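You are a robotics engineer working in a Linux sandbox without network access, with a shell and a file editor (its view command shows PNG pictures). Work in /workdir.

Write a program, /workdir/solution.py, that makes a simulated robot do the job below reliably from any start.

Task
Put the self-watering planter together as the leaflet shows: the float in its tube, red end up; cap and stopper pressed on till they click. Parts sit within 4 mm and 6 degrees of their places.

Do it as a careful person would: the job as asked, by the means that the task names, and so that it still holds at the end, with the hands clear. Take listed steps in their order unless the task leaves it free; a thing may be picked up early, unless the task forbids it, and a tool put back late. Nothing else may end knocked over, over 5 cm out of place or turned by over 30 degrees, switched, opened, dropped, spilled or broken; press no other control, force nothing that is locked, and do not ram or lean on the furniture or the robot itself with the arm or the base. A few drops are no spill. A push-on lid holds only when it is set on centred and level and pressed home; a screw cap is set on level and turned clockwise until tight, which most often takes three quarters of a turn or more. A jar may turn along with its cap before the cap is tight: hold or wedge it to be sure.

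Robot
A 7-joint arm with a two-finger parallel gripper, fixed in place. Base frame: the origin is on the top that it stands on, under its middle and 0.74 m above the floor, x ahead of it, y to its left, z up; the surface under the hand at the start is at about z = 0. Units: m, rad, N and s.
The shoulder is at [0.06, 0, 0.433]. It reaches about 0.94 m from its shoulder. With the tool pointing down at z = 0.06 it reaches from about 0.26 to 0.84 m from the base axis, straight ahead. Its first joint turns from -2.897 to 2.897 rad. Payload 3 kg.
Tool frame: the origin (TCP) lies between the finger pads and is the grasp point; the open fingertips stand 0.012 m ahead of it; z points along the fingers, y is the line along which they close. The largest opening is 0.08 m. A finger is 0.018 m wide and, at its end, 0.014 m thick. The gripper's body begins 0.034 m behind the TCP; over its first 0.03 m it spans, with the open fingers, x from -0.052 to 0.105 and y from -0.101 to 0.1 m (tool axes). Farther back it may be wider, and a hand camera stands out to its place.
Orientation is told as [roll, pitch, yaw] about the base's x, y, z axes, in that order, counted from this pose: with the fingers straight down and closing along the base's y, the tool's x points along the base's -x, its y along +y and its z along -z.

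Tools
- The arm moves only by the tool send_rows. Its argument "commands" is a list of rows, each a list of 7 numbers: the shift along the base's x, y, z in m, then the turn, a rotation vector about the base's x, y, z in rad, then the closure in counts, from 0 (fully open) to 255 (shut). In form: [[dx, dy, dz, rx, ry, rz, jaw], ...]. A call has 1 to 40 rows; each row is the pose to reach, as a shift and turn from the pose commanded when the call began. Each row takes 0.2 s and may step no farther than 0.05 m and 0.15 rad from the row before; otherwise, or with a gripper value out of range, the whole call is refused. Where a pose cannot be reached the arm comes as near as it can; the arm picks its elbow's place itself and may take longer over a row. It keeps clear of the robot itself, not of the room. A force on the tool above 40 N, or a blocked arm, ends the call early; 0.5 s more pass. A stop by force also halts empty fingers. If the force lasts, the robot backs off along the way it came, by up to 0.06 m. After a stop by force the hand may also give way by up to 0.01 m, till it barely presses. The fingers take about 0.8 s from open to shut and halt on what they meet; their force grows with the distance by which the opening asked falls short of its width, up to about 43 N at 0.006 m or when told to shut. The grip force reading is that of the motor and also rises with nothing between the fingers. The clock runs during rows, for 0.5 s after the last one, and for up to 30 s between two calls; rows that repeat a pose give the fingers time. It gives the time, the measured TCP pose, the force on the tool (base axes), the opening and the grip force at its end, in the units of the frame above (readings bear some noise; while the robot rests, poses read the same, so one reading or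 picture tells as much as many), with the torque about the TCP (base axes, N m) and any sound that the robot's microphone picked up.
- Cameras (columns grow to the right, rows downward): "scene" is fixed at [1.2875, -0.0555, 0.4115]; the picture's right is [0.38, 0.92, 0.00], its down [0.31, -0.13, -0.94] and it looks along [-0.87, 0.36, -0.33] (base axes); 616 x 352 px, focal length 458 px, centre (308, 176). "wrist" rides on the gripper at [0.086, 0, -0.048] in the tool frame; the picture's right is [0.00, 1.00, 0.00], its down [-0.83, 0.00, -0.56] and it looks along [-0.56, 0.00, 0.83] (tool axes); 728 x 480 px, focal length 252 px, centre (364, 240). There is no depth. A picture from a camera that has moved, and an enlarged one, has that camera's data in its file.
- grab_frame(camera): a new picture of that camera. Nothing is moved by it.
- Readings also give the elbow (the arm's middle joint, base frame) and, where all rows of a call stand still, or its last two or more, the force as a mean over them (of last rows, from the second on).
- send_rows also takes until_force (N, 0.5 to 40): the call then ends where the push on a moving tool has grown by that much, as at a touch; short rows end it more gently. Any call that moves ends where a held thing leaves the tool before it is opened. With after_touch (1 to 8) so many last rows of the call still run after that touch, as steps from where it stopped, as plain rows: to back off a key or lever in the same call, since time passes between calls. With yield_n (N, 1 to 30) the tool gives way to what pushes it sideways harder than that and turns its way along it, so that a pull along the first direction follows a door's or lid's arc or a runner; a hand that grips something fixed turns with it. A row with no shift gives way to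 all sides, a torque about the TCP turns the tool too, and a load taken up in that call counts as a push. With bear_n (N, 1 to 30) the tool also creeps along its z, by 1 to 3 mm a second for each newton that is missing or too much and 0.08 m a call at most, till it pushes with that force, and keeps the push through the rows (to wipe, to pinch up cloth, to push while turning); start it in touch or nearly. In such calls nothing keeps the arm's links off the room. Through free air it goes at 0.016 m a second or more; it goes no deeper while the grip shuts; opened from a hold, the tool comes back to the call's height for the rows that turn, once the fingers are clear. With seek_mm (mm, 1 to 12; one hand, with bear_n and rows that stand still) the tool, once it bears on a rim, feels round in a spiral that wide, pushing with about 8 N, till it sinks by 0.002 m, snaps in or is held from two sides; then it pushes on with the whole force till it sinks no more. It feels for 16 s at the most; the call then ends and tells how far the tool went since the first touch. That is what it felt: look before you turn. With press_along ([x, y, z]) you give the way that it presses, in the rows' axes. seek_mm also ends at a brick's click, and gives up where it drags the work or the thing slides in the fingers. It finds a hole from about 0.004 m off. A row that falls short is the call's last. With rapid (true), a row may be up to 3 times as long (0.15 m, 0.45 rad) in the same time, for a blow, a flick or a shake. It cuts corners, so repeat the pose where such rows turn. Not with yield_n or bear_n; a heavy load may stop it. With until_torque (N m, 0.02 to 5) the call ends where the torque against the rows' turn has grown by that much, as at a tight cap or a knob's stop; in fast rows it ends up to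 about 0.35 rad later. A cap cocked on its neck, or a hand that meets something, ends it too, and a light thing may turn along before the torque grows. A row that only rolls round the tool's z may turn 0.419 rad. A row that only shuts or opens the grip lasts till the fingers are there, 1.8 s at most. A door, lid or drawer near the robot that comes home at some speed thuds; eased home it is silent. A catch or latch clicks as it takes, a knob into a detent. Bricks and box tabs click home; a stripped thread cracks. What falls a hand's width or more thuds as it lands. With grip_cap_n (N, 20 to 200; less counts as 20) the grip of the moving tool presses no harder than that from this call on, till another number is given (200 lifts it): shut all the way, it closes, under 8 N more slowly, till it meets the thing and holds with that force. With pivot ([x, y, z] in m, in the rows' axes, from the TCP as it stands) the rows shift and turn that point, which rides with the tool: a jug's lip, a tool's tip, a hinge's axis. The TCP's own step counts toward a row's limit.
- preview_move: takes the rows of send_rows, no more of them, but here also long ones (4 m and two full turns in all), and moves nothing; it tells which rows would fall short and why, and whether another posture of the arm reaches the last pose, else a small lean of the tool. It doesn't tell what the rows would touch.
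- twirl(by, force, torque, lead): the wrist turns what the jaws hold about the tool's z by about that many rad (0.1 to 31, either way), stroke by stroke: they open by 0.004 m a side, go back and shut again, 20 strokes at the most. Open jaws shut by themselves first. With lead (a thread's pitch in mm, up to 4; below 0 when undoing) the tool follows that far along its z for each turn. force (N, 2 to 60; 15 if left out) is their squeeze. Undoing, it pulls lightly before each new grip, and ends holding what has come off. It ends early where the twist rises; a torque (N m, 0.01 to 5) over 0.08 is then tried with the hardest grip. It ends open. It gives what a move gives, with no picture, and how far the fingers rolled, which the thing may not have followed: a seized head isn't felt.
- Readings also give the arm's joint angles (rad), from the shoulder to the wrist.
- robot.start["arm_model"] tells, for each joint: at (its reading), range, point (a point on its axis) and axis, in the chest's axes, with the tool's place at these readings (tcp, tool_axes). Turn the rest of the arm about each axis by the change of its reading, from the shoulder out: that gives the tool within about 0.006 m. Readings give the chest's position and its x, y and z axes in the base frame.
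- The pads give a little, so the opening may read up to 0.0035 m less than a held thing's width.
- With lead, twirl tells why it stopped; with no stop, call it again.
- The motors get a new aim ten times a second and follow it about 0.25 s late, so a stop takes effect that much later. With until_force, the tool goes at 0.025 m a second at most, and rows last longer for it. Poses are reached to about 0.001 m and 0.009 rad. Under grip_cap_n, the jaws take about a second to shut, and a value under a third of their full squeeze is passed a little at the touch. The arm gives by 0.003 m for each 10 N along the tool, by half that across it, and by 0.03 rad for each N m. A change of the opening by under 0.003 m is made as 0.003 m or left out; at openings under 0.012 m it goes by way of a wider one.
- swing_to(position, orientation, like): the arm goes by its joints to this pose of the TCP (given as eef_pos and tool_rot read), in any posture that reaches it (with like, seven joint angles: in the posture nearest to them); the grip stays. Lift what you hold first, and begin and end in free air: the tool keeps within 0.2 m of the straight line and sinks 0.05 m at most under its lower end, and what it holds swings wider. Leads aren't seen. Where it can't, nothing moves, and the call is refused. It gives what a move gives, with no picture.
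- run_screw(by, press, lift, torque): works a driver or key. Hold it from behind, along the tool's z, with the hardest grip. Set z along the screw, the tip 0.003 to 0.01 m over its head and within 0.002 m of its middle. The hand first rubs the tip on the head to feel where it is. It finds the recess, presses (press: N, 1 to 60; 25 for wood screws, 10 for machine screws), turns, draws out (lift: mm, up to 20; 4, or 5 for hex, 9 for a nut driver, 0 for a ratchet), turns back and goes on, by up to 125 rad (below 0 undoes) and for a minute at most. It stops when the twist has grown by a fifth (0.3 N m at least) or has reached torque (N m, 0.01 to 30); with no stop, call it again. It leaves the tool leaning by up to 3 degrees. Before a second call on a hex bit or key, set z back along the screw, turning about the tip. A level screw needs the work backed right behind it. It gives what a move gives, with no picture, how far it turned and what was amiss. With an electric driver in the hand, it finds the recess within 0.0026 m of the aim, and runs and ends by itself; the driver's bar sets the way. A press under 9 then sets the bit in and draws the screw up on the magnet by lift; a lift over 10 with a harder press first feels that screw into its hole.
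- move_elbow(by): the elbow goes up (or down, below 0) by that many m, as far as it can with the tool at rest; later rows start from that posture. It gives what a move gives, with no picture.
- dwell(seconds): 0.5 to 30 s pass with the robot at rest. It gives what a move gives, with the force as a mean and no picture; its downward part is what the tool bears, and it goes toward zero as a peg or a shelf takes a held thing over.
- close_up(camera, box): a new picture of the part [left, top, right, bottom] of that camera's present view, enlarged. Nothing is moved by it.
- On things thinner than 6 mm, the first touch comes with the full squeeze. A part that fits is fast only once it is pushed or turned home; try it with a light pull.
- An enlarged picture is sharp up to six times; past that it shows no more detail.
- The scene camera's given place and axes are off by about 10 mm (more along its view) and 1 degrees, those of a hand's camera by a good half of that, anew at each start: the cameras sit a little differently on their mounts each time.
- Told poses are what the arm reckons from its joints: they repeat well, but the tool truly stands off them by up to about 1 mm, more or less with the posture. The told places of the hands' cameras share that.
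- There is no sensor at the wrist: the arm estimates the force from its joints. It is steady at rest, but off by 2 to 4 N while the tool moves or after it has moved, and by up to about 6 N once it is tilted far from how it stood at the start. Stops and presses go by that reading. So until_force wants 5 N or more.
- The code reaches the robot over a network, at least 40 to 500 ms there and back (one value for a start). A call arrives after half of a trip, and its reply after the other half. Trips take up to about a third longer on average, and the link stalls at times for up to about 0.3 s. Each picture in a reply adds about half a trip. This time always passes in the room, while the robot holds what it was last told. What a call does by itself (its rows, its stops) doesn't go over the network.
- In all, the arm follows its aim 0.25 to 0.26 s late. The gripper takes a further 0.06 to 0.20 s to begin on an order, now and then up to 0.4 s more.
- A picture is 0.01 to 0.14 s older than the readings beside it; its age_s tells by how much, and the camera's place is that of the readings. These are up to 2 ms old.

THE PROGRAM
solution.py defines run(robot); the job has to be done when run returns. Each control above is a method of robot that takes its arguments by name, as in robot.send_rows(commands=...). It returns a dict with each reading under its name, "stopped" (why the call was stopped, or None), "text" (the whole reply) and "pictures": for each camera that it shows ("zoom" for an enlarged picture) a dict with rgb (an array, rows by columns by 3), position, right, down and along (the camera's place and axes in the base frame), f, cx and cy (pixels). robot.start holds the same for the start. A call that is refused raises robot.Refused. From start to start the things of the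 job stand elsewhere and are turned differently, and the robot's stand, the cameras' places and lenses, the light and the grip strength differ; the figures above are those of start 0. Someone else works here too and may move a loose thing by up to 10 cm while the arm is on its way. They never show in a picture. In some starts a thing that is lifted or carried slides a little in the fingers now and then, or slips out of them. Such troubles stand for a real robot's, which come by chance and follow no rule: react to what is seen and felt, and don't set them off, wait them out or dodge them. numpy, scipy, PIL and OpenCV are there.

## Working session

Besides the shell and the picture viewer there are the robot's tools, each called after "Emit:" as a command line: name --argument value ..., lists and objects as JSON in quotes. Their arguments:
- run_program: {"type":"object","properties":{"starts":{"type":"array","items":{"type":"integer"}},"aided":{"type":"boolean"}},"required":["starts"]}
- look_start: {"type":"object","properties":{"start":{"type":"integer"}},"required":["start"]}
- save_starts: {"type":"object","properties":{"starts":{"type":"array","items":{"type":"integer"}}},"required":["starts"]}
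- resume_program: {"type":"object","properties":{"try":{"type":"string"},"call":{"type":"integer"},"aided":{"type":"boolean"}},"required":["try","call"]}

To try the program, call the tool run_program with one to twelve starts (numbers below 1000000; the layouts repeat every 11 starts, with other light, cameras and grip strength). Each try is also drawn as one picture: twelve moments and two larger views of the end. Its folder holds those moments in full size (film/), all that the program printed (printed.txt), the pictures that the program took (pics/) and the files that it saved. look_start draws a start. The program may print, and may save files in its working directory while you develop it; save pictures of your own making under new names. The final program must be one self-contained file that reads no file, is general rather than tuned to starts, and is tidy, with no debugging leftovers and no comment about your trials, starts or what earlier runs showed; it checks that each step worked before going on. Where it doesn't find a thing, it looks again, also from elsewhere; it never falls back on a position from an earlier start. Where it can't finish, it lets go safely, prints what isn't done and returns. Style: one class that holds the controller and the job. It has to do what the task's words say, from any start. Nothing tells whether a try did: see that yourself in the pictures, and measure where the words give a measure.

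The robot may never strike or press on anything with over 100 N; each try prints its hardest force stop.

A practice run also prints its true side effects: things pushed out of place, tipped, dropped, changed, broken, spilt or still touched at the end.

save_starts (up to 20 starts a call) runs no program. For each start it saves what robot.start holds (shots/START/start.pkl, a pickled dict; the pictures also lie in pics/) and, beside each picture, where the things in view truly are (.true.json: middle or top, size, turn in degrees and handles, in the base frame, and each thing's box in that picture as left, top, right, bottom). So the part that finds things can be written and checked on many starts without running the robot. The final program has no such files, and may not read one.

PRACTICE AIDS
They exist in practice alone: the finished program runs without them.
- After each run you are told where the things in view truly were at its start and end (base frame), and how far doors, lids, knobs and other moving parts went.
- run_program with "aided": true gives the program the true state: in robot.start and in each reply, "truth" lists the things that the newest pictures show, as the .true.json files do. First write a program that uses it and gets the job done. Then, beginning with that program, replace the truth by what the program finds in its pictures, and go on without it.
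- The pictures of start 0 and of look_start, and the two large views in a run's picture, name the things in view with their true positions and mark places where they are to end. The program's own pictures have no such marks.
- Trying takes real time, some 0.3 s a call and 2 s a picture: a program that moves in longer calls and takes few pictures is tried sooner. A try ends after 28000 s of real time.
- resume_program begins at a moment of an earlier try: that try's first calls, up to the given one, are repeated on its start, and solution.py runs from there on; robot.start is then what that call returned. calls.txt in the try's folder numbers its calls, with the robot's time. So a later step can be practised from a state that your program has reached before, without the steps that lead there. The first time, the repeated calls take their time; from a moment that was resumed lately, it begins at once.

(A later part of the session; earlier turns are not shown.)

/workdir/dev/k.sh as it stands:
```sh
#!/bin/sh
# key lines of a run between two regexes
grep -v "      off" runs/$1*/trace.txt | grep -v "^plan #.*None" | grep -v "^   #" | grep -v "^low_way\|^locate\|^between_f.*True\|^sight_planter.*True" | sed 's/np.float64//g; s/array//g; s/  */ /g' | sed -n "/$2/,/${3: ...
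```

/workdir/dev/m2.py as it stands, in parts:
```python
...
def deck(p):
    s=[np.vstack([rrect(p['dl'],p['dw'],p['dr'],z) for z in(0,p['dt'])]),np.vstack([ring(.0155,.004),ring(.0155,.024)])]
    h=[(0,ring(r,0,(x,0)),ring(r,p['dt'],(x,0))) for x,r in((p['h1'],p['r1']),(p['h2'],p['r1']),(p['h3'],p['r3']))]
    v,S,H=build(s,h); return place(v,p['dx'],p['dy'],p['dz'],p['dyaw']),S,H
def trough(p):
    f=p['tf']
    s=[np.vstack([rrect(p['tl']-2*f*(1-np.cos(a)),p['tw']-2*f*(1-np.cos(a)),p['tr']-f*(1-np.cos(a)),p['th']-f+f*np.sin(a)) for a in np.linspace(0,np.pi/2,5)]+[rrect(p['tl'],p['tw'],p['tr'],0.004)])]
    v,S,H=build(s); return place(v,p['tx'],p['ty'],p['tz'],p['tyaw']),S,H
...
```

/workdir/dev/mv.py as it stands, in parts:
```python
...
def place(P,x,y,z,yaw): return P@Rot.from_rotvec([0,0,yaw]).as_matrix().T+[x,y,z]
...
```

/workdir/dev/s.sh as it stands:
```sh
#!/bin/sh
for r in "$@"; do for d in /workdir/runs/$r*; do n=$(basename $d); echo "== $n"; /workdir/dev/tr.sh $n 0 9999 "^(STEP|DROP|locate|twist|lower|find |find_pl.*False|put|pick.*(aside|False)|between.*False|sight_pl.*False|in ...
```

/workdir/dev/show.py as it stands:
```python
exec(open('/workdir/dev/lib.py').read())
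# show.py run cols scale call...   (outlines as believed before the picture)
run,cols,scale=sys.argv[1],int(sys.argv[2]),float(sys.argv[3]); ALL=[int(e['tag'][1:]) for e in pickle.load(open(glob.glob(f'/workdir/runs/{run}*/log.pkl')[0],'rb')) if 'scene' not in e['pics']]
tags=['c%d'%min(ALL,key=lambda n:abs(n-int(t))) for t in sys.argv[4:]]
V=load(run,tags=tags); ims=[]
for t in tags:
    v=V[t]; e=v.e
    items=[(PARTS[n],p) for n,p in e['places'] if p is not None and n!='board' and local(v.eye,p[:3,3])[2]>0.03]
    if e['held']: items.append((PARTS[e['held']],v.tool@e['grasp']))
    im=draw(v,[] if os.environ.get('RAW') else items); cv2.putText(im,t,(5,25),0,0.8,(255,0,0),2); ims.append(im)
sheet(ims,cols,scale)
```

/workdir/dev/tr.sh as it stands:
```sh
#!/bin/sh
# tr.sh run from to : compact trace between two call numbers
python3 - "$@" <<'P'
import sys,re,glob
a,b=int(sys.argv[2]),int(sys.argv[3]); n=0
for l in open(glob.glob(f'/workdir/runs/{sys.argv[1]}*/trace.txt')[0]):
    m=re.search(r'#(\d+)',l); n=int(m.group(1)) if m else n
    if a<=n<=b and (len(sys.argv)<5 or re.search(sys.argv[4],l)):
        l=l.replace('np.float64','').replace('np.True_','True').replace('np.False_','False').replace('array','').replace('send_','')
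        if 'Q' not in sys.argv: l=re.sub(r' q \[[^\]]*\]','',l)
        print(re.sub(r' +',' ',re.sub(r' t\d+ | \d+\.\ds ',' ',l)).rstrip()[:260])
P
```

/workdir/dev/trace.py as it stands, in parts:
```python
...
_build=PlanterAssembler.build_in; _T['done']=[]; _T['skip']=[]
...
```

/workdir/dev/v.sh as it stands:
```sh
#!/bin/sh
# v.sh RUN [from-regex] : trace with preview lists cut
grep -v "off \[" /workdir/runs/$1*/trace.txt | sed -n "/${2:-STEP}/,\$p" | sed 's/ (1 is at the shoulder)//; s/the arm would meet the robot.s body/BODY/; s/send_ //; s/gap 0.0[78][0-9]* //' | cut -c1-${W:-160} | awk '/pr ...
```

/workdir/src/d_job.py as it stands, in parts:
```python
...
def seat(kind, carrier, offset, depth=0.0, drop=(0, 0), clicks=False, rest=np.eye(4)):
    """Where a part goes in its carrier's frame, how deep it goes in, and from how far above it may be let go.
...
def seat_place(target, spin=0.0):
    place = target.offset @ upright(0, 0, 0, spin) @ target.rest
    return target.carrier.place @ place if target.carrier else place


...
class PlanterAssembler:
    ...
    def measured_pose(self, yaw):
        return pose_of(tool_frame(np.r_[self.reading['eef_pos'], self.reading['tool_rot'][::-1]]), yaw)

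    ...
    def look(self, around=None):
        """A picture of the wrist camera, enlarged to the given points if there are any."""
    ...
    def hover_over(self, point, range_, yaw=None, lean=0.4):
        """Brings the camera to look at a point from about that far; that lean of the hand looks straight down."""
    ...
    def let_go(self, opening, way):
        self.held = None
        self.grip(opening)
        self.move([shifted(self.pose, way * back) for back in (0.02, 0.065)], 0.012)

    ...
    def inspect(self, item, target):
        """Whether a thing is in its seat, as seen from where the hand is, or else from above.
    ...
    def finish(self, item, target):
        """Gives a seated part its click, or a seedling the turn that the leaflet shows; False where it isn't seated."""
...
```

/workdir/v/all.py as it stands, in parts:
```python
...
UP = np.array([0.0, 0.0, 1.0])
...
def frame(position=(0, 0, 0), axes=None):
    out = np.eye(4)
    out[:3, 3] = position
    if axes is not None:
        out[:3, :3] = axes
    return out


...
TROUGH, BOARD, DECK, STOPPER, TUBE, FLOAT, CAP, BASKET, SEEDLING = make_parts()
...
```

```bash
cd /workdir && cat runs/065*/printed.txt; W=200 dev/v.sh 065_start239 'sight_planter' | head -24; W=200 dev/v.sh 065_start239 'STEP.*cap' | sed -n '/sight_planter/,/STEP/p' | head -24;  dev/s.sh 065
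```

```text
sight_planter #85 0.0s (np.True_, 'deck@[0.013 0.45  0.071] err[-0.7  0.9  0.9] dyaw-0.1 tilt0.0/0')
   #86 t236 [0.014 0.451 0.111] [ 2.06 -0.3   0.01] gap 0.0294 G32 F [-1.2, -0.6, 3.3] q [ 1.2  0.6  0.5  2.6  0.4 -0.3 -0.9] 15   
   #87 t238 [0.014 0.451 0.098] [ 2.06 -0.29 -0.  ] gap 0.0294 G32 F [0.4, 1.5, 3.2] q [ 1.2  0.6  0.4  2.6  0.4 -0.3 -0.9] 6  row 9: touch 
lower #87 0.0s (True, 'stopper', array([ 0.1,  0.7, -0.2]), 0, array([ 2.06, -0.3 ,  0.  ]))
   #88 t239 [0.013 0.451 0.098] [ 2.06 -0.29 -0.  ] gap 0.0374 G0 F [0.2, 1.6, 2.0] q [ 1.2  0.6  0.4  2.6  0.4 -0.3 -0.9]    
   #89 t242 [0.013 0.45  0.163] [ 2.06 -0.29 -0.  ] gap 0.0374 G0 F [0.0, 1.8, 2.1] q [ 1.2  0.4  0.5  2.7  0.5 -0.1 -0.9]    
insert #89 2.5s (True, 'stopper')
inspect #90 0.1s (True, 'stopper@[0.013 0.451 0.086] err[-1.5  2.6  0.9] tilt0.0/0', array([0.4, 0.6, 0. ]))
   #92 t244 [0.013 0.451 0.14 ] [ 2.06 -0.   -0.  ] gap 0.0374 G0 F [-0.3, 0.6, 1.4] q [ 1.8  0.4 -0.1  2.5  0.2  0.3 -0.5]    
   #93 t246 [0.013 0.451 0.14 ] [ 2.06 -0.   -0.  ] gap 0.0 G23 F [-0.4, 0.8, 1.4] q [ 1.8  0.4 -0.1  2.5  0.2  0.3 -0.5]    
   #94 t250 [0.014 0.451 0.111] [ 2.06 -0.   -0.  ] gap 0.0 G23 F [0.9, 1.4, 1.6] q [ 1.8  0.5 -0.1  2.5  0.3  0.2 -0.6] 6  row 15: touch 
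   #95 t252 [0.014 0.451 0.111] [ 2.06 -0.   -0.  ] gap 0.0 G23 F [0.0, 0.5, 1.8] q [ 1.8  0.5 -0.1  2.5  0.2  0.2 -0.6] 12  row 5: touch 
   #96 t254 [0.014 0.451 0.11 ] [ 2.06 -0.   -0.  ] gap 0.0 G23 F [0.8, 0.8, 1.0] q [ 1.8  0.5 -0.1  2.5  0.2  0.2 -0.6] 20 snap row 10: touch 
   #97 t256 [0.014 0.45  0.139] [ 2.07 -0.    0.01] gap 0.0 G24 F [1.5, 0.2, 1.2] q [ 1.8  0.4 -0.1  2.5  0.2  0.3 -0.6]    
press_home #97 0.1s (True, True)
STEP #97 tube
plan #98 0.8s ('tube', (array([0.218, 0.554, 0.1  , 2.088, 0.   , 0.   ]), np.float64(0.04), array([0., 0., 1.]), np.float64(0.86)))
   #99 t265 [0.014 0.45  0.139] [ 2.06 -0.    0.01] gap 0.0399 G0 F [1.6, 0.2, 0.9] q [ 1.8  0.4 -0.1  2.5  0.2  0.3 -0.6]    
   #100 t268 [0.218 0.554 0.156] [ 2.09  0.   -0.  ] gap 0.0399 G0 F [-2.2, 0.8, 0.8] q [ 1.5  0.6 -0.2  2.1  0.2  0.5 -0.9]    
refresh #101 0.2s (True, 'tube@[0.218 0.552 0.061] err[-1.1  0.4  0. ] tilt0.0/0')
   #102 t270 [0.217 0.552 0.155] [ 2.08 -0.   -0.  ] gap 0.0399 G0 F [-0.3, 0.1, 1.3] q [ 1.5  0.5 -0.2  2.1  0.2  0.5 -0.9]    
   #103 t274 [0.218 0.552 0.101] [ 2.09 -0.    0.  ] gap 0.0399 G0 F [0.1, 1.2, 0.3] q [ 1.5  0.7 -0.1  2.1  0.2  0.4 -1. ] 7   
between_fingers #104 0.1s (np.True_, 'tube@[0.218 0.552 0.061] err[-1.1  0.4  0. ] tilt0.0/0')
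   #105 t275 [0.218 0.552 0.101] [ 2.09 -0.    0.  ] gap 0.0217 G32 F [0.2, 1.0, 0.3] q [ 1.5  0.7 -0.1  2.1  0.2  0.4 -1. ]    
sight_planter #143 0.1s (np.True_, 'deck@[0.014 0.448 0.071] err[-0.7  0.1  0.9] dyaw0.7 tilt0.0/0')
   #144 t382 [0.11  0.499 0.133] [ 1.66 -0.11 -0.01] gap 0.0294 G32 F [0.2, -0.2, 1.2] q [ 1.7  0.5 -0.2  2.4  0.4  0.2 -0.5] 15   
   #145 t384 [0.111 0.501 0.129] [ 1.66 -0.11  0.  ] gap 0.0294 G33 F [0.6, -1.3, 0.3] q [ 1.7  0.5 -0.1  2.4  0.5  0.2 -0.6] 6  row 6: touch 
   #146 t386 [0.111 0.498 0.121] [ 1.65 -0.11  0.  ] gap 0.0294 G32 F [-0.1, 2.0, 2.7] q [ 1.7  0.5 -0.1  2.4  0.5  0.2 -0.6] 6  row 6: touch 
   #147 t388 [0.11  0.5   0.121] [ 1.66 -0.11  0.  ] gap 0.0294 G32 F [-0.3, 0.5, 1.5] q [ 1.7  0.5 -0.1  2.4  0.5  0.2 -0.6] 8  row 5: touch 
lower #147 0.0s (True, 'cap', array([-0.1,  0.6,  2.1]), 0, array([ 1.66, -0.11,  0.  ]))
   #148 t389 [0.11  0.5   0.121] [ 1.66 -0.11  0.  ] gap 0.0374 G0 F [-0.3, 0.8, 0.6] q [ 1.7  0.5 -0.1  2.4  0.5  0.2 -0.6]    
   #149 t391 [0.109 0.499 0.186] [ 1.66 -0.11  0.  ] gap 0.0374 G0 F [2.2, 1.6, 1.5] q [ 1.8  0.3 -0.2  2.4  0.3  0.3 -0.4]    
insert #149 1.9s (True, 'cap')
inspect #150 0.1s (True, 'cap@[0.11  0.499 0.111] err[-0.7  0.7 -0.6] tilt0.0/0', array([ 0.6, -0.2,  0. ]))
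   #152 t394 [0.111 0.499 0.161] [ 1.66 -0.   -0.  ] gap 0.0374 G0 F [0.6, 0.6, 2.4] q [ 1.8  0.4 -0.3  2.4  0.3  0.4 -0.4]    
   #153 t395 [0.111 0.499 0.161] [ 1.66 -0.   -0.  ] gap 0.0 G23 F [0.3, 0.5, 2.3] q [ 1.8  0.4 -0.3  2.4  0.3  0.4 -0.4]    
   #154 t399 [0.11  0.499 0.132] [1.66 0.   0.01] gap 0.0 G23 F [0.3, 0.5, 1.4] q [ 1.8  0.5 -0.2  2.3  0.4  0.3 -0.4] 6  row 15: touch 
   #155 t401 [0.11  0.499 0.131] [1.66 0.   0.01] gap 0.0 G23 F [1.7, 0.9, 2.2] q [ 1.8  0.5 -0.2  2.3  0.4  0.3 -0.4] 12 snap row 8: touch 
   #156 t403 [0.11  0.499 0.16 ] [ 1.66 -0.   -0.  ] gap 0.0 G23 F [1.5, 1.4, 0.5] q [ 1.8  0.4 -0.3  2.4  0.3  0.4 -0.4]    
press_home #156 0.1s (True, True)
STEP #156 basket
sight_planter #168 0.1s (np.True_, 'deck@[0.014 0.448 0.071] err[-1.1 -0.2  0.9] dyaw0.7 tilt0.0/0')
   #169 t447 [0.064 0.475 0.118] [ 1.27 -0.12 -0.  ] gap 0.0553 G32 F [0.9, 1.7, 2.6] q [ 1.9  0.5 -0.2  2.5  0.5  0.1 -0. ] 15   
   #170 t452 [0.064 0.475 0.079] [ 1.27 -0.12  0.  ] gap 0.0553 G32 F [-0.6, 0.8, 1.6] q [ 1.8  0.6 -0.1  2.4  0.5 -0.  -0.1] 6  row 19: touch 
lower #170 0.0s (True, 'basket', array([-0.2,  0.3,  0.1]), 0, array([ 1.27, -0.12,  0.  ]))
   #171 t453 [0.064 0.475 0.079] [ 1.27 -0.12 -0.  ] gap 0.0655 G0 F [-1.1, 0.6, 1.0] q [ 1.8  0.6 -0.1  2.4  0.5 -0.  -0.1]    
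   #172 t455 [0.064 0.475 0.144] [ 1.27 -0.12  0.  ] gap 0.0655 G0 F [-2.3, 1.6, 0.4] q [ 1.9  0.4 -0.3  2.5  0.4  0.1  0. ]    
insert #172 2.0s (True, 'basket')
== 065_start239
 #72stopper: [ 0.1 0.7 -0.2] #97tube: [ 0.4 -0.2 0.1] #114float: [-0.5 -0.5 30.3] #131cap: [-0.1 0.6 2.1] #156basket: [-0.2 0.3 0.1] #173basket: [-0.5 0.3 -0.3] #190seedling: [-0.1 0.5 0.5] inspect #208  seedling err[-1.4 -0.2 1. ] dyaw0.1 #208seedling: [ 0.5 0.8 -0. ] inspect #227  seedling err[-1.7 0.6 1.1] dyaw0.2 inspect #230  seedling err[-1.9 1.4 1.2] dyaw0.6 inspect #233  seedling err[-0.9 0.3 1.1] dyaw-0.0 
```

```bash
cd /workdir && echo '{}' > dev/drops.txt; cat dev/exp_head.py; sed -n 85,95p runs/063_start239/calls.txt | cut -c1-200; cat > dev/exp.py <<'E'
A.reading=A.robot._r.start; A.pose=A.measured_pose(None); A.robot.n=90
_T['skip']=[]; vars(A).pop('survey'); vars(A).pop('find_planter')
A.deck.carrier=A.trough
t=seat(STOPPER, A.deck, (0, 0, 0.015), 0.009, clicks=True)
A.stopper.place=seat_place(t); A.clicked=False
A.let_go(0.038,UP)
print(A.inspect(A.stopper,t) and A.finish(A.stopper,t))
A.hover_over(A.trough.place[:3,3],0.3); A.look()
E
```

```text
np.set_printoptions(precision=4,suppress=True,linewidth=200)
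def tr(A,name,near=None):
    r=A.robot.grab_frame(camera='wrist')
    L=[t for t in r['truth'] if name in t['name']]
    if near is not None and L: L=[min(L,key=lambda t:norm(np.array(t['centre'][:2])-near[:2]))]
    print('  truth',[(t['centre'],t['yaw'],t['tilt']) for t in L])
    return L
def st(A,tag=''):
    r=A.reading; print(tag,np.array(r['eef_pos']),np.array(r['tool_rot'][::-1]).round(2),r['finger_gap'],r['wrist_force'],r.get('heard'),(r['stopped'] or '')[:60])
def P(*a): return np.array(a,float)
85 231.7 s send_rows
86 234.3 s send_rows
87 236.3 s send_rows
88 238.9 s send_rows
89 242.7 s send_rows
90 243.7 s send_rows
91 245.7 s send_rows
92 247.2 s preview_move
93 249.1 s send_rows
94 249.4 s close_up
95 250.6 s preview_move
```

Emit:
resume_program --try "063_start239" --call 90 --aided true

```text
start 239: the program ran to its end; ended at 266 s after 13 calls; force stops 0; side effects: none; picture: runs/066_start239/film.png
truly, at the start (base frame, m): planter trough middle [0.016, 0.448, 0.035], turned 28.0 degrees; planter deck middle [-0.226, 0.197, 0.012], turned 66.0 degrees; gauge tube middle [0.219, 0.552, 0.061], turned 45.0 degrees; gauge float middle [0.262, 0.594, 0.053], turned 45.0 degrees; net basket middle [0.155, 0.601, 0.032], turned 45.0 degrees; seedling plug middle [0.254, 0.7, 0.056], turned 45.0 degrees; net basket middle [0.206, 0.652, 0.032], turned 45.0 degrees; seedling plug middle [0.299, 0.745, 0.056], turned 45.0 degrees; filler stopper middle [0.353, 0.686, 0.021], turned 45.0 degrees; gauge cap middle [0.307, 0.64, 0.016], turned 45.0 degrees; planter leaflet middle [-0.358, 0.409, 0.133], turned 52.0 degrees; yellow t-shirt middle [-0.058, 0.66, 0.032], its own corners (two of the hem, then the upper outer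 ends) [[0.001, 0.608, 0.001], [-0.056, 0.652, 0.001], [-0.024, 0.765, 0.001], [-0.074, 0.567, 0.001]], the middle of its top edge [-0.102, 0.735, 0.005], 20% lying open
truly, at the end (base frame, m): planter trough middle [0.016, 0.448, 0.035], turned 28.0 degrees; planter deck middle [0.015, 0.447, 0.07], turned 28.0 degrees; gauge tube middle [0.219, 0.552, 0.061], turned 45.0 degrees; gauge float middle [0.262, 0.594, 0.053], turned 45.0 degrees; net basket middle [0.155, 0.601, 0.032], turned 45.0 degrees; seedling plug middle [0.254, 0.7, 0.056], turned 45.0 degrees; net basket middle [0.206, 0.652, 0.032], turned 45.0 degrees; seedling plug middle [0.299, 0.745, 0.056], turned 45.0 degrees; filler stopper middle [0.015, 0.447, 0.084], turned 36.0 degrees; gauge cap middle [0.307, 0.64, 0.016], turned 45.0 degrees; yellow t-shirt middle [-0.058, 0.66, 0.032], its own corners (two of the hem, then the upper outer ends) [[0.001, 0.608, 0.001], [-0.056, 0.652, 0.001], [-0.024, 0.765, 0.001], [-0.074, 0.567, 0.001]], the middle of its top edge [-0.102, 0.735, 0.005], 20% lying open; seedling board middle [0.251, 0.647, 0.018], turned 45.0 degrees; planter leaflet middle [-0.358, 0.409, 0.133], turned 52.0 degrees; tea towel middle [0.16, 0.875, 0.023], its own corners [[0.055, 0.785, 0.001], [0.213, 0.832, 0.001], [0.185, 1.002, 0.001], [0.082, 0.908, 0.012]], 23% lying open
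True
```

```bash
cd /workdir && cat runs/066*/printed.txt; grep -v "off \[" runs/066*/trace.txt | cut -c1-200 | head -40
```

```text
True
   #91 t245 send_ [0.014 0.449 0.092] [ 2.06 -0.36  0.  ] gap 0.0378 G0 F [-1.3, 1.0, 2.1] q [ 1.1  0.7  0.5  2.6  0.3 -0.4 -0.9]    
   #92 t248 send_ [0.015 0.448 0.156] [ 2.06 -0.36  0.  ] gap 0.0378 G0 F [1.5, 1.4, -0.3] q [ 1.1  0.4  0.6  2.7  0.4 -0.2 -0.8]    
inspect #93 0.1s (True, 'stopper@[0.014 0.448 0.086] err[-1.2  1.   0.9] tilt0.0/0', array([0., 0., 0.]))
   #95 t250 send_ [0.013 0.448 0.14 ] [ 2.06 -0.    0.  ] gap 0.0378 G0 F [-0.6, 0.4, 2.6] q [ 1.9  0.4 -0.1  2.5  0.2  0.3 -0.5]    
   #96 t252 send_ [0.013 0.448 0.14 ] [ 2.06 -0.    0.  ] gap 0.0 G24 F [-0.5, 1.0, 3.1] q [ 1.9  0.4 -0.1  2.5  0.2  0.3 -0.5]    
   #97 t256 send_ [0.013 0.448 0.11 ] [ 2.06 -0.    0.  ] gap 0.0 G24 F [1.5, 1.6, 1.8] q [ 1.8  0.5 -0.1  2.5  0.2  0.2 -0.6] 6  row 15: touch 
   #98 t258 send_ [0.013 0.449 0.11 ] [ 2.06 -0.    0.  ] gap 0.0 G25 F [0.1, 1.6, 1.4] q [ 1.8  0.5 -0.1  2.5  0.2  0.2 -0.6] 12  row 5: touch 
   #99 t260 send_ [0.014 0.449 0.11 ] [ 2.06 -0.    0.  ] gap 0.0 G25 F [-1.6, 2.0, 2.1] q [ 1.8  0.5 -0.1  2.5  0.2  0.2 -0.6] 20 snap row 10: touch 
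   #100 t262 send_ [0.014 0.447 0.14 ] [ 2.05  0.01 -0.  ] gap 0.0 G25 F [0.8, 0.7, 1.2] q [ 1.9  0.4 -0.2  2.5  0.2  0.3 -0.5]    
press_home #100 0.1s (True, True)
   #102 t266 send_ [0.012 0.51  0.222] [1.57 0.4  0.  ] gap 0.0 G26 F [1.5, 0.9, 0.7] q [ 1.9  0.4 -0.3  2.   0.2  1.1 -0. ]    
```

```bash
cd /workdir && rm dev/exp.py; W=190 N=40 dev/k.sh 063_start238 'STEP #110' ; W=190 N=30 dev/k.sh 063_start237 'STEP #76'; grep -n "DROP" -A3 runs/063_start238/trace.txt | head -30 | cut -c1-160
```

```text
STEP #110 float
plan #111 7.9s ('float', (([ 0.604, 0.235, 0.094, 0.262, -0.12 , 0. ]), (0.03), ([0., 0., 1.]), (3.6)))
refresh #114 0.2s (True, 'float@[0.605 0.235 0.053] err[-0.4 0. 0. ] tilt0.0/0')
pick #119 14.4s (True, 'float', '')
DROP float 4
insert #122 1.3s (False, 'float')
find_planter #125 0.5s (True, 'trough@[0.305 0.264 0.035] err[-0.1 -1.4 -0.1] dyaw0.5 tilt0.0/0')
find #135 5.9s (True, 'float@[0.455 0.232 0.007] err[-1.2 -0.2 -0.1] tilt90.5/91')
pick #135 9.8s (False, 'float', '')
refresh #138 0.2s (True, 'float@[0.455 0.232 0.007] err[-1.5 -0.3 -0.1] tilt90.5/91')
pick #138 4.0s (False, 'float', '')
plan_shove #138 47.5s None
pick #138 47.5s (False, 'float', '')
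pick #138 3.6s (False, 'float', '')
plan_shove #138 49.5s None
pick #138 49.5s (False, 'float', '')
STEP #138 cap
plan #139 1.6s ('cap', (([ 0.669, 0.235, 0.026, 1.44 , -0.22 , 0. ]), (0.039), ([0., 0., 1.]), (3.88)))
refresh #142 0.2s (True, 'cap@[0.669 0.235 0.016] err[-1.3 0.3 0. ] tilt0.0/0')
pick #147 9.4s (True, 'cap', '')
DROP cap 7
insert #150 1.5s (False, 'cap')
find_planter #153 0.7s (True, 'trough@[0.305 0.263 0.035] err[-0.1 -1.6 -0.1] dyaw0.5 tilt0.0/0')
find #163 4.7s (True, 'cap@[0.573 0.188 0.016] err[-1.6 -1.5 4. ] tilt159.3/158')
pick #163 5.7s (False, 'cap', '')
refresh #166 0.2s (True, 'cap@[0.572 0.19 0.016] err[-3.5 1.2 4. ] tilt159.3/158')
pick #166 1.0s (False, 'cap', '')
plan_shove #167 14.1s (([0.562, 0.194, 0.047, 1.833, 0. , 0.3 ]), ([ 0. , -0.04 , -0.007, 0. , 0. , 0. ]))
refresh #170 0.2s (True, 'cap@[0.573 0.188 0.016] err[-2.2 -1. 4. ] tilt159.3/158')
drag #175 0.0s cap@[0.573 0.172 0.016] err[ -2.3 -17.3 4. ] tilt159.3/158
pick #175 14.4s (True, 'cap', 'drag')
find #185 5.1s (True, 'cap@[0.573 0.188 0.014] err[-1.7 -0.7 1.8] tilt158.8/158')
pick #185 6.2s (False, 'cap', '')
plan_shove #186 12.6s (([0.579, 0.19 , 0.043, 1.833, 0.3 , 0. ]), ([-0.025, -0.031, -0.007, 0. , 0. , 0. ]))
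refresh #189 0.2s (True, 'cap@[0.573 0.188 0.014] err[-1.9 -0.7 1.8] tilt158.8/158')
drag #194 0.0s cap@[0.563 0.176 0.014] err[-11.5 -13.5 1.8] tilt158.8/158
pick #194 12.9s (True, 'cap', 'drag')
find #204 4.5s (True, 'cap@[0.573 0.188 0.014] err[-0.8 0.1 1.6] tilt161.2/159')
plan #205 5.1s ('cap', (([ 0.573, 0.189, 0.018, 1.645, 0.317, -0.044]), (0.039), ([0., 0., 1.]), (9.63)))
refresh #208 0.1s (True, 'cap@[0.573 0.188 0.014] err[-0.9 -0.4 1.6] tilt161.2/159')
STEP #76 tube
plan #77 0.9s ('tube', (([0.542, 0.229, 0.1 , 2.096, 0. , 0. ]), (0.04), ([0., 0., 1.]), (0.87)))
refresh #80 0.2s (True, 'tube@[0.542 0.23 0.061] err[-1.9 1.3 -0. ] tilt0.0/0')
pick #85 8.2s (True, 'tube', '')
DROP tube 3
insert #88 1.1s (False, 'tube')
find_planter #91 0.5s (True, 'trough@[0.305 0.298 0.035] err[ 0.3 -2.1 0. ] dyaw0.2 tilt0.0/0')
find #248 103.4s (True, 'tube@[-0.148 0.549 0.015] err[-632.3 298.2 -36.8] tilt85.9/0')
pick #248 220.0s (False, 'tube', '')
refresh #253 0.1s (False, 'tube@[-0.148 0.549 0.015] err[-632.3 298.2 -36.8] tilt85.9/0')
find #277 37.5s (True, 'tube@[-0.113 0.542 0.015] err[-597.3 290.9 -36.8] tilt85.9/0')
pick #277 54.4s (False, 'tube', '')
plan_shove #277 16.7s None
pick #277 16.7s (False, 'tube', '')
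pick #277 40.2s (False, 'tube', '')
plan_shove #277 15.4s None
pick #277 15.4s (False, 'tube', '')
STEP #277 float
STEP #277 cap
STEP #277 basket
plan #278 9.7s ('basket', (([0.532, 0.309, 0.059, 0.262, 0. , 0. ]), (0.076), ([0., 0., 1.]), (3.01)))
refresh #281 0.1s (True, 'basket@[0.534 0.31 0.032] err[ 0.7 1.1 -0.1] tilt0.0/0')
pick #286 19.2s (True, 'basket', '')
DROP basket 1
insert #289 1.2s (False, 'basket')
find_planter #292 0.5s (True, 'trough@[0.306 0.298 0.035] err[ 0.7 -2.4 0. ] dyaw0.1 tilt0.0/0')
find #302 5.0s (True, 'basket@[0.514 0.308 0.032] err[-0.3 0.1 0. ] tilt0.0/0')
plan #303 7.4s ('basket', (([0.514, 0.308, 0.059, 2.094, 0. , 0. ]), (0.076), ([0., 0., 1.]), (2.96)))
refresh #306 0.1s (True, 'basket@[0.541 0.297 0.032] err[-1.2 0.9 0. ] tilt0.0/0')
plan #307 8.5s ('basket', (([0.541, 0.297, 0.059, 2.749, 0. , 0. ]), (0.076), ([0., 0., 1.]), (3.14)))
131:DROP tube 2
132-   #79 t178 send_ [0.466 0.238 0.18 ] [2.25 0.   0.  ] gap 0.0 G27 F [-0.3, 0.1, 2.4] q [ 0.8  0.3 -0.2  2.5  0.2  0.4 -1.9]    
133-   #80 t180 send_ [0.466 0.238 0.18 ] [2.25 0.   0.  ] gap 0.0299 G0 F [-0.3, 0.1, 2.4] q [ 0.8  0.3 -0.2  2.5  0.2  0.4 -1.9]    
134-      off [0.0, 0.0, -0.1, 0.0, 0.0, 0.0]
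--
199:DROP float 4
200-   #121 t270 send_ [0.469 0.238 0.154] [ 0.28 -0.13  0.  ] gap 0.0 G27 F [-0.1, -0.7, 0.6] q [ 0.9  0.4 -0.3  2.5  0.4  0.1 -0. ]    
201-   #122 t271 send_ [0.469 0.238 0.154] [ 0.28 -0.13  0.  ] gap 0.0191 G0 F [-0.1, -0.6, 0.6] q [ 0.9  0.4 -0.3  2.5  0.4  0.1 -0. ]    
202-      off [0.0, 0.0, 0.0, 0.0, 0.0, 0.0]
--
260:DROP cap 7
261-   #149 t350 send_ [0.51  0.189 0.066] [ 1.46 -0.22 -0.  ] gap 0.0 G31 F [-0.9, -1.6, -0.6] q [ 0.1  0.7  0.3  2.4  0.5  0.1 -1.7]    
262-   #150 t352 send_ [0.51  0.189 0.066] [ 1.46 -0.22 -0.  ] gap 0.037 G0 F [-0.8, -1.6, -0.5] q [ 0.1  0.7  0.3  2.4  0.5  0.1 -1.7]    
263-      off [0.0, 0.0, 0.0, 0.0, 0.0, 0.0]
--
1343:DROP basket 3
1344-   #791 t1716 send_ [0.49  0.274 0.15 ] [ 0.13 -0.01  0.  ] gap 0.0 G29 F [1.0, -1.1, -1.1] q [ 0.5  0.4  0.   2.3 -0.   0.4  0.4]    
1345-   #792 t1718 send_ [0.49  0.274 0.15 ] [ 0.13 -0.01  0.  ] gap 0.0651 G0 F [0.4, -1.2, -0.1] q [ 0.5  0.4  0.   2.3 -0.   0.4  0.4]    
1346-      off [0.1, 0.1, 0.1, 0.0, 0.0, 0.0]
--
1603:DROP seedling 3
1604-   #945 t2063 send_ [0.676 0.311 0.162] [3.12 0.8  0.  ] gap 0.0237 G0 F [2.0, -1.4, -2.1] q [ 1.   0.9 -0.6  1.7 -1.8  0.  -0.7]    
1605-   #946 t2064 send_ [0.676 0.311 0.162] [3.12 0.8  0.  ] gap 0.0446 G0 F [2.0, -1.4, -2.0] q [ 1.   0.9 -0.6  1.7 -1.8  0.  -0.7]    
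1606-      off [0.0, 0.0, 0.0, 0.0, 0.0, 0.0]
```

```bash
cd /workdir && echo /workdir/runs/063_start238/state_110.pkl > dev/resume.txt; cat > dev/exp.py <<'E'
A.reading=A.robot._r.start; A.pose=A.measured_pose(None); A.robot.n=122
_T['skip']=[]; vars(A).pop('survey'); vars(A).pop('find_planter')
A.float.origin=A.float.place; A.float.place=frame((0.469,0.238,0.07)); A.float.missing=True
print(bool(_build(A,seat(FLOAT, A.tube, (0, 0, 0.004), 0.1, (0.027, 0.045)))))
A.hover_over(A.trough.place[:3,3],0.3); A.look()
E
```

```text
(no output)
```

Emit:
resume_program --try "063_start238" --call 122 --aided true

```text
start 238: the program ran to its end; ended at 1841 s after 559 calls; force stops 1, the hardest at 40 N; side effects: none; picture: runs/067_start238/film.png
truly, at the start (base frame, m): planter trough middle [0.305, 0.265, 0.035], turned -13.0 degrees; planter deck middle [0.007, 0.274, 0.012], turned 7.0 degrees; gauge tube middle [0.545, 0.235, 0.061], turned 0.0 degrees; gauge float middle [0.605, 0.235, 0.053], turned 0.0 degrees; net basket middle [0.535, 0.315, 0.032], turned 0.0 degrees; seedling plug middle [0.675, 0.315, 0.056], turned 0.0 degrees; net basket middle [0.607, 0.315, 0.032], turned 0.0 degrees; seedling plug middle [0.738, 0.315, 0.056], turned 0.0 degrees; filler stopper middle [0.735, 0.235, 0.021], turned 0.0 degrees; gauge cap middle [0.67, 0.235, 0.016], turned 0.0 degrees; yellow t-shirt middle [0.426, 0.508, 0.032], its own corners (two of the hem, then the upper outer ends) [[0.43, 0.429, 0.001], [0.422, 0.501, 0.001], [0.524, 0.557, 0.001], [0.349, 0.453, 0.001]], the middle of its top edge [0.448, 0.592, 0.005], 20% lying open; planter leaflet middle [-0.015, 0.529, 0.133], turned -7.0 degrees; seedling board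 middle [0.635, 0.28, 0.018], turned 0.0 degrees
truly, at the end (base frame, m): planter trough middle [0.251, 0.266, 0.035], turned -13.0 degrees; planter deck middle [0.25, 0.265, 0.07], turned -13.0 degrees; gauge tube middle [0.354, 0.241, 0.062], turned 1.0 degrees; gauge float middle [0.355, 0.241, 0.058], turned -154.0 degrees; net basket middle [0.535, 0.315, 0.032], turned 0.0 degrees; seedling plug middle [0.675, 0.315, 0.056], turned 0.0 degrees; net basket middle [0.599, 0.286, 0.032], turned 2.0 degrees; seedling plug middle [0.738, 0.315, 0.056], turned 0.0 degrees; filler stopper middle [0.25, 0.265, 0.084], turned 1.0 degrees; gauge cap middle [0.67, 0.235, 0.016], turned 0.0 degrees; planter leaflet middle [-0.015, 0.529, 0.133], turned -7.0 degrees; yellow t-shirt middle [0.426, 0.508, 0.032], its own corners (two of the hem, then the upper outer ends) [[0.43, 0.429, 0.001], [0.422, 0.501, 0.001], [0.524, 0.557, 0.001], [0.349, 0.453, 0.001]], the middle of its top edge [0.448, 0.592, 0.005], 20% lying open
truly, parts that move: brown carton back wall turns from 90 (shut) to 0 (open) degrees: 178 at the start, 178 to 178 on the way, 178 at the end; brown carton back bottom flap turns from 90 (shut) to 0 (open) degrees: 0 at the start, 0 to 0 on the way, 0 at the end; brown carton left wall turns from 90 (shut) to 0 (open) degrees: 2 at the start, 2 to 2 on the way, 2 at the end; brown carton right bottom flap turns from 90 (shut) to 0 (open) degrees: -0 at the start, -0 to -0 on the way, -0 at the end; brown carton front bottom flap turns from 90 (shut) to 0 (open) degrees: 0 at the start, 0 to 0 on the way, 0 at the end
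True
```

```bash
cd /workdir && cat runs/067*/printed.txt; W=190 N=60 dev/k.sh 067 '.'
```

```text
True
find #132 7.1s (True, 'float@[0.455 0.232 0.007] err[-1.2 -0. -0.1] tilt90.5/91')
pick #132 11.4s (False, 'float', '')
refresh #135 0.2s (True, 'float@[0.455 0.232 0.007] err[-1.2 -0.2 -0.1] tilt90.5/91')
pick #135 4.3s (False, 'float', '')
nudge #143 12.0s (True, ([-0.045, 0. , 0. , 0. , 0. , 0. ]), 'trough@[0.302 0.264 0.035] err[-2.9 -1.1 -0.1] dyaw0.7 tilt0.0/0')
find_planter #146 0.5s (True, 'trough@[0.302 0.263 0.035] err[ 0.3 -1.6 -0.1] dyaw0.5 tilt0.0/0')
pick #146 4.1s (False, 'float', '')
nudge #154 12.4s (True, ([-0.045, 0. , 0. , 0. , 0. , 0. ]), 'trough@[0.297 0.263 0.035] err[-4.7 -1.5 -0.1] dyaw0.6 tilt0.0/0')
find_planter #157 0.6s (True, 'trough@[0.297 0.263 0.035] err[ 1.1 -2.2 -0.1] dyaw0.4 tilt0.0/0')
pick #157 4.4s (False, 'float', '')
nudge #165 11.9s (True, ([-0.045, 0. , 0. , 0. , 0. , 0. ]), 'trough@[0.292 0.263 0.035] err[-3.6 -1.7 -0.1] dyaw0.2 tilt0.0/0')
find_planter #168 0.6s (True, 'trough@[0.293 0.263 0.035] err[ 0.7 -2.4 -0.1] dyaw0.5 tilt0.0/0')
pick #168 4.3s (False, 'float', '')
nudge #176 12.5s (True, ([-0.045, 0. , 0. , 0. , 0. , 0. ]), 'trough@[0.25 0.263 0.035] err[-42.1 -1.8 -0.1] dyaw0.1 tilt0.0/0')
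find_planter #179 0.6s (True, 'trough@[0.249 0.264 0.035] err[-1.6 -2.5 -0.1] dyaw0.5 tilt0.0/0')
plan #180 2.4s ('float', (([ 0.47 , 0.255, 0.015, 0.793, -0.08 , 0. ]), (0.028), ([0., 0., 1.]), (10.6)))
refresh #183 0.1s (True, 'float@[0.455 0.232 0.007] err[-1.5 0. -0.1] tilt90.5/91')
pick #188 6.5s (True, 'float', 'aside')
sight_load #191 0.0s ('float@[0.527 0.09 0.041] err[-0.4 1.4 0.1] tilt91.5/91', (1.0))
lower #193 0.0s (True, 'float', ([0. , 0.4, 5.5]), 4, ([ 0.73, -0.06, 0. ]))
insert #195 1.7s (True, 'float')
find #205 7.5s (True, 'float@[0.524 0.088 0.007] err[-1.9 -0.7 -0.1] tilt90.5/91')
plan #206 0.6s ('float', (([ 0.493, 0.061, 0.017, 0.728, -0.48 , 0. ]), (0.03), ([0., 0., 1.]), (4.73)))
refresh #209 0.2s (True, 'float@[0.525 0.089 0.007] err[-1.4 -0.1 -0.1] tilt90.5/91')
pick #214 13.3s (True, 'float', 'aside')
sight_load #217 0.1s ('float@[0.519 0.084 0.078] err[-6.7 -4.2 -0.2] tilt9.8/1', (1.0))
sight_load #220 0.0s ('float@[0.525 0.089 0.078] err[-5.8 -4.1 -2.7] tilt0.1/10', (0.94))
lower #222 0.0s (True, 'float', ([-0.2, -0.2, -2.4]), 0, ([0.79, 0.93, 0. ]))
insert #224 2.2s (True, 'float')
find #234 7.2s (True, 'float@[0.5 0.063 0.007] err[-1.3 -0.2 -0.1] tilt90.5/91')
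plan #235 0.6s ('float', (([ 0.47 , 0.034, 0.017, 0.757, -0.48 , 0. ]), (0.03), ([0., 0., 1.]), (4.7)))
refresh #238 0.1s (True, 'float@[0.5 0.063 0.007] err[-1.5 0. -0.1] tilt90.5/91')
pick #243 12.7s (True, 'float', 'aside')
insert #246 1.1s (False, 'float')
find #259 7.6s (True, 'float@[0.516 0.081 0.007] err[-0.8 -0.8 -0.1] tilt90.5/91')
plan #260 0.6s ('float', (([ 0.486, 0.053, 0.017, 0.76 , -0.48 , 0. ]), (0.03), ([0., 0., 1.]), (4.72)))
refresh #263 0.1s (True, 'float@[0.517 0.082 0.007] err[-0.5 -0.1 -0.1] tilt90.5/91')
pick #268 13.1s (True, 'float', 'aside')
sight_load #271 0.1s ('float@[0.519 0.084 0.078] err[-6.9 -5.3 -0.4] tilt9.8/1', (0.98))
sight_load #274 0.0s ('float@[0.525 0.089 0.079] err[-6. -4.9 -2.2] tilt0.2/10', (0.98))
lower #276 0.0s (True, 'float', ([-0.2, 0.1, -2.5]), 0, ([0.79, 0.92, 0. ]))
insert #278 2.1s (True, 'float')
find #288 7.1s (True, 'float@[0.502 0.061 0.007] err[-0.5 -0.2 -0.1] tilt90.5/91')
plan #289 5.7s ('float', (([ 0.474, 0.03 , 0.017, 0.852, -0.48 , 0. ]), (0.03), ([0., 0., 1.]), (7.13)))
refresh #292 0.1s (True, 'float@[0.501 0.061 0.007] err[-0.8 -0.1 -0.1] tilt90.5/91')
pick #297 17.4s (True, 'float', '')
sight_load #300 0.1s ('float@[0.349 0.232 0.18 ] err[-6.4 -7.1 -2.1] tilt12.5/1', (0.93))
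sight_load #303 0.0s ('float@[0.353 0.239 0.183] err[-6.4 -7.3 -4.4] tilt1.6/11', (0.97))
lower #324 0.1s (False, 'float', ([ 1.3, -1.4, 43.5]), 27, ([ 0.95, 0.86, -0. ]))
sight_load #328 0.0s ('float@[0.354 0.24 0.184] err[-8.6 -9.7 -5.1] tilt0.9/18', (0.91))
lower #385 0.4s (False, 'float', ([ 3.2, -1.7, 42.9]), 27, ([ 0.95, 0.87, -0. ]))
insert #388 5.9s (False, 'float')
sight_load #391 0.0s ('float@[0.526 0.091 0.076] err[ -9.7 -10.6 -8.2] tilt3.1/23', (0.83))
lower #393 0.0s (True, 'float', ([ 1. , -0. , -3.7]), 0, ([0.92, 0.93, 0. ]))
insert #395 1.5s (True, 'float')
find_planter #398 0.5s (True, 'trough@[0.25 0.264 0.035] err[-0.8 -2. -0.1] dyaw0.6 tilt0.0/0')
find #408 7.0s (True, 'float@[0.513 0.07 0.007] err[-1.1 0.3 -0.1] tilt90.5/91')
plan #409 6.5s ('float', (([ 0.489, 0.037, 0.017, 0.945, -0.48 , 0. ]), (0.03), ([0., 0., 1.]), (7.11)))
refresh #412 0.1s (True, 'float@[0.513 0.071 0.007] err[-1.4 0.7 -0.1] tilt90.5/91')
pick #417 18.3s (True, 'float', '')
```

```bash
cd /workdir && W=190 dev/v.sh 067 'pick #135' | sed -n 1,16p;  W=190 dev/v.sh 067 'plan #206' | sed -n 1,26p; grep -n "40 N\|force stop" runs/067*/trace.txt | head; python3 dev/show.py 067_start238 2 1 217 220 209 212
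```

```text
pick #135 4.3s (False, 'float', '')
   #137 t314 [0.434 0.312 0.23 ] [ 2.35  0.4  -0.  ] gap 0.049 G0 F [2.6, -1.3, 0.9] q [ 0.8  0.2 -0.   2.4 -0.7  0.6 -1. ]    
   #138 t316 [0.305 0.265 0.151] [2.4 0.  0. ] gap 0.049 G0 F [-0.9, 0.2, -0.3] q [ 0.8  0.2 -0.   2.8 -0.   0.1 -1.6]    
   #139 t320 [0.305 0.265 0.096] [ 2.4  0.  -0. ] gap 0.049 G0 F [-0.6, -1.2, 1.3] q [ 0.8  0.4 -0.   2.8 -0.  -0.  -1.6] 7   
   #140 t322 [0.305 0.265 0.096] [ 2.4  0.  -0. ] gap 0.029 G40 F [-0.5, -1.1, 1.4] q [ 0.8  0.4 -0.   2.8 -0.  -0.  -1.6]    
   #141 t323 [0.302 0.265 0.096] [ 2.4  0.  -0. ] gap 0.029 G40 F [-0.8, -1.1, 1.1] q [ 0.8  0.4 -0.   2.8 -0.  -0.  -1.6] 10  row 3: touch 
   #142 t324 [0.302 0.265 0.096] [ 2.4  0.  -0. ] gap 0.049 G0 F [-0.8, -1.0, 1.1] q [ 0.8  0.4 -0.   2.8 -0.  -0.  -1.6]    
   #143 t326 [0.302 0.265 0.161] [ 2.4  0.  -0. ] gap 0.049 G0 F [-1.8, 0.9, -0.4] q [ 0.8  0.1 -0.   2.8 -0.   0.2 -1.5]    
nudge #143 12.0s (True, array([-0.045,  0.   ,  0.   ,  0.   ,  0.   ,  0.   ]), 'trough@[0.302 0.264 0.035] err[-2.9 -1.1 -0.1] dyaw0.7 tilt0.0/0')
   #145 t329 [0.258 0.308 0.242] [2.35 0.4  0.  ] gap 0.049 G0 F [2.0, -1.0, 1.4] q [ 0.8 -0.1  0.3  2.7 -0.5  0.7 -0.8]    
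find_planter #146 0.5s (True, 'trough@[0.302 0.263 0.035] err[ 0.3 -1.6 -0.1] dyaw0.5 tilt0.0/0')
plan #146 0.0s ('float', None)
plan #146 0.0s ('float', None)
plan #146 0.0s ('float', None)
plan #146 0.0s ('float', None)
plan #146 0.0s ('float', None)
plan #206 0.6s ('float', (array([ 0.493,  0.061,  0.017,  0.728, -0.48 ,  0.   ]), np.float64(0.03), array([0., 0., 1.]), np.float64(4.73)))
   #207 t497 [0.523 0.089 0.162] [2.09 0.   0.  ] gap 0.0301 G0 F [-0.5, -0.6, 1.6] q [-0.4  0.4  0.5  2.5 -0.5  0.4 -1.5]    
   #208 t502 [0.493 0.06  0.072] [ 0.73 -0.48  0.  ] gap 0.0301 G0 F [0.1, -1.1, 3.4] q [-0.7  0.9  0.7  2.6  0.2 -0.5 -1.2]    
refresh #209 0.2s (True, 'float@[0.525 0.089 0.007] err[-1.4 -0.1 -0.1] tilt90.5/91')
   #210 t503 [0.494 0.062 0.072] [ 0.73 -0.48  0.  ] gap 0.0301 G0 F [0.9, -1.9, 3.0] q [-0.7  0.9  0.7  2.6  0.2 -0.5 -1.2]    
   #211 t507 [0.493 0.061 0.017] [ 0.74 -0.48  0.  ] gap 0.0301 G0 F [1.0, -0.6, 0.8] q [-0.7  1.1  0.6  2.5  0.2 -0.6 -1.3] 7   
between_fingers #212 0.1s (np.True_, 'float@[0.525 0.089 0.007] err[-1.4 -0.1 -0.1] tilt90.5/91')
   #213 t509 [0.493 0.061 0.017] [ 0.74 -0.48  0.  ] gap 0.0106 G40 F [1.5, -0.8, 1.1] q [-0.7  1.1  0.6  2.5  0.2 -0.6 -1.3]    
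   #214 t510 [0.493 0.061 0.062] [ 0.73 -0.48  0.  ] gap 0.0106 G40 F [-0.2, -3.0, 0.2] q [-0.7  0.9  0.7  2.6  0.2 -0.5 -1.2]    
pick #214 13.3s (True, 'float', 'aside')
low_way #214 0.5s [[0.49, 0.06, 0.06, 0.73], [0.49, 0.06, 0.06, 0.73], [0.53, 0.1, 0.06, 0.73]]
   #216 t517 [0.532 0.096 0.121] [ 0.77  1.1  -0.01] gap 0.0103 G40 F [-4.2, 0.2, -1.6] q [ 0.7  1.  -0.4  1.6 -0.1  1.6 -0.5]    
sight_load #217 0.1s ('float@[0.519 0.084 0.078] err[-6.7 -4.2 -0.2] tilt9.8/1', np.float64(1.0))
low_way #217 0.4s [[0.53, 0.1, 0.12, 0.77], [0.53, 0.1, 0.12, 0.77], [0.53, 0.1, 0.12, 0.79]]
   #219 t521 [0.533 0.096 0.124] [ 0.79  0.93 -0.  ] gap 0.0103 G41 F [-3.4, 0.2, -1.7] q [ 0.7  0.9 -0.4  1.7 -0.1  1.4 -0.5]    
sight_load #220 0.0s ('float@[0.525 0.089 0.078] err[-5.8 -4.1 -2.7] tilt0.1/10', np.float64(0.94))
   #221 t523 [0.533 0.096 0.104] [0.79 0.93 0.  ] gap 0.0103 G40 F [-2.6, -1.6, 0.9] q [ 0.7  0.9 -0.4  1.7 -0.1  1.4 -0.5] 15   
   #222 t526 [0.533 0.096 0.088] [0.79 0.93 0.  ] gap 0.0103 G40 F [-3.6, -0.3, 2.9] q [ 0.7  1.  -0.4  1.7 -0.   1.4 -0.5] 6   
lower #222 0.0s (True, 'float', array([-0.2, -0.2, -2.4]), 0, array([0.79, 0.93, 0.  ]))
   #223 t527 [0.533 0.096 0.087] [0.79 0.93 0.  ] gap 0.0193 G0 F [-3.1, -1.1, 0.1] q [ 0.7  1.  -0.4  1.7 -0.   1.4 -0.5]    
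   #224 t529 [0.533 0.096 0.152] [0.79 0.93 0.  ] gap 0.0193 G0 F [-3.0, -2.8, -2.6] q [ 0.7  0.8 -0.4  1.8 -0.1  1.5 -0.5]    
insert #224 2.2s (True, 'float')
   #225 t530 [0.533 0.096 0.152] [ 0.79  0.92 -0.  ] G0 F [-2.9, -2.8, -2.0] q [ 0.7  0.8 -0.4  1.8 -0.1  1.5 -0.5]    
   #227 t534 [0.569 0.133 0.223] [0.79 0.4  0.01] G0 F [-1.2, -1.4, -0.3] q [ 0.8  0.5 -0.5  2.   0.   1.1 -0.5]    
   #230 t540 [0.5   0.063 0.162] [-0.  0.  0.] G0 F [0.2, -3.0, 0.8] q [ 0.7  0.3 -0.5  2.5  0.5  0.3 -0.2]    
   #233 t546 [0.499 0.063 0.162] [ 1.83  0.   -0.  ] G0 F [-0.6, -0.7, 0.0] q [ 0.3  0.3 -0.1  2.6  0.1  0.3 -1.8]    
```

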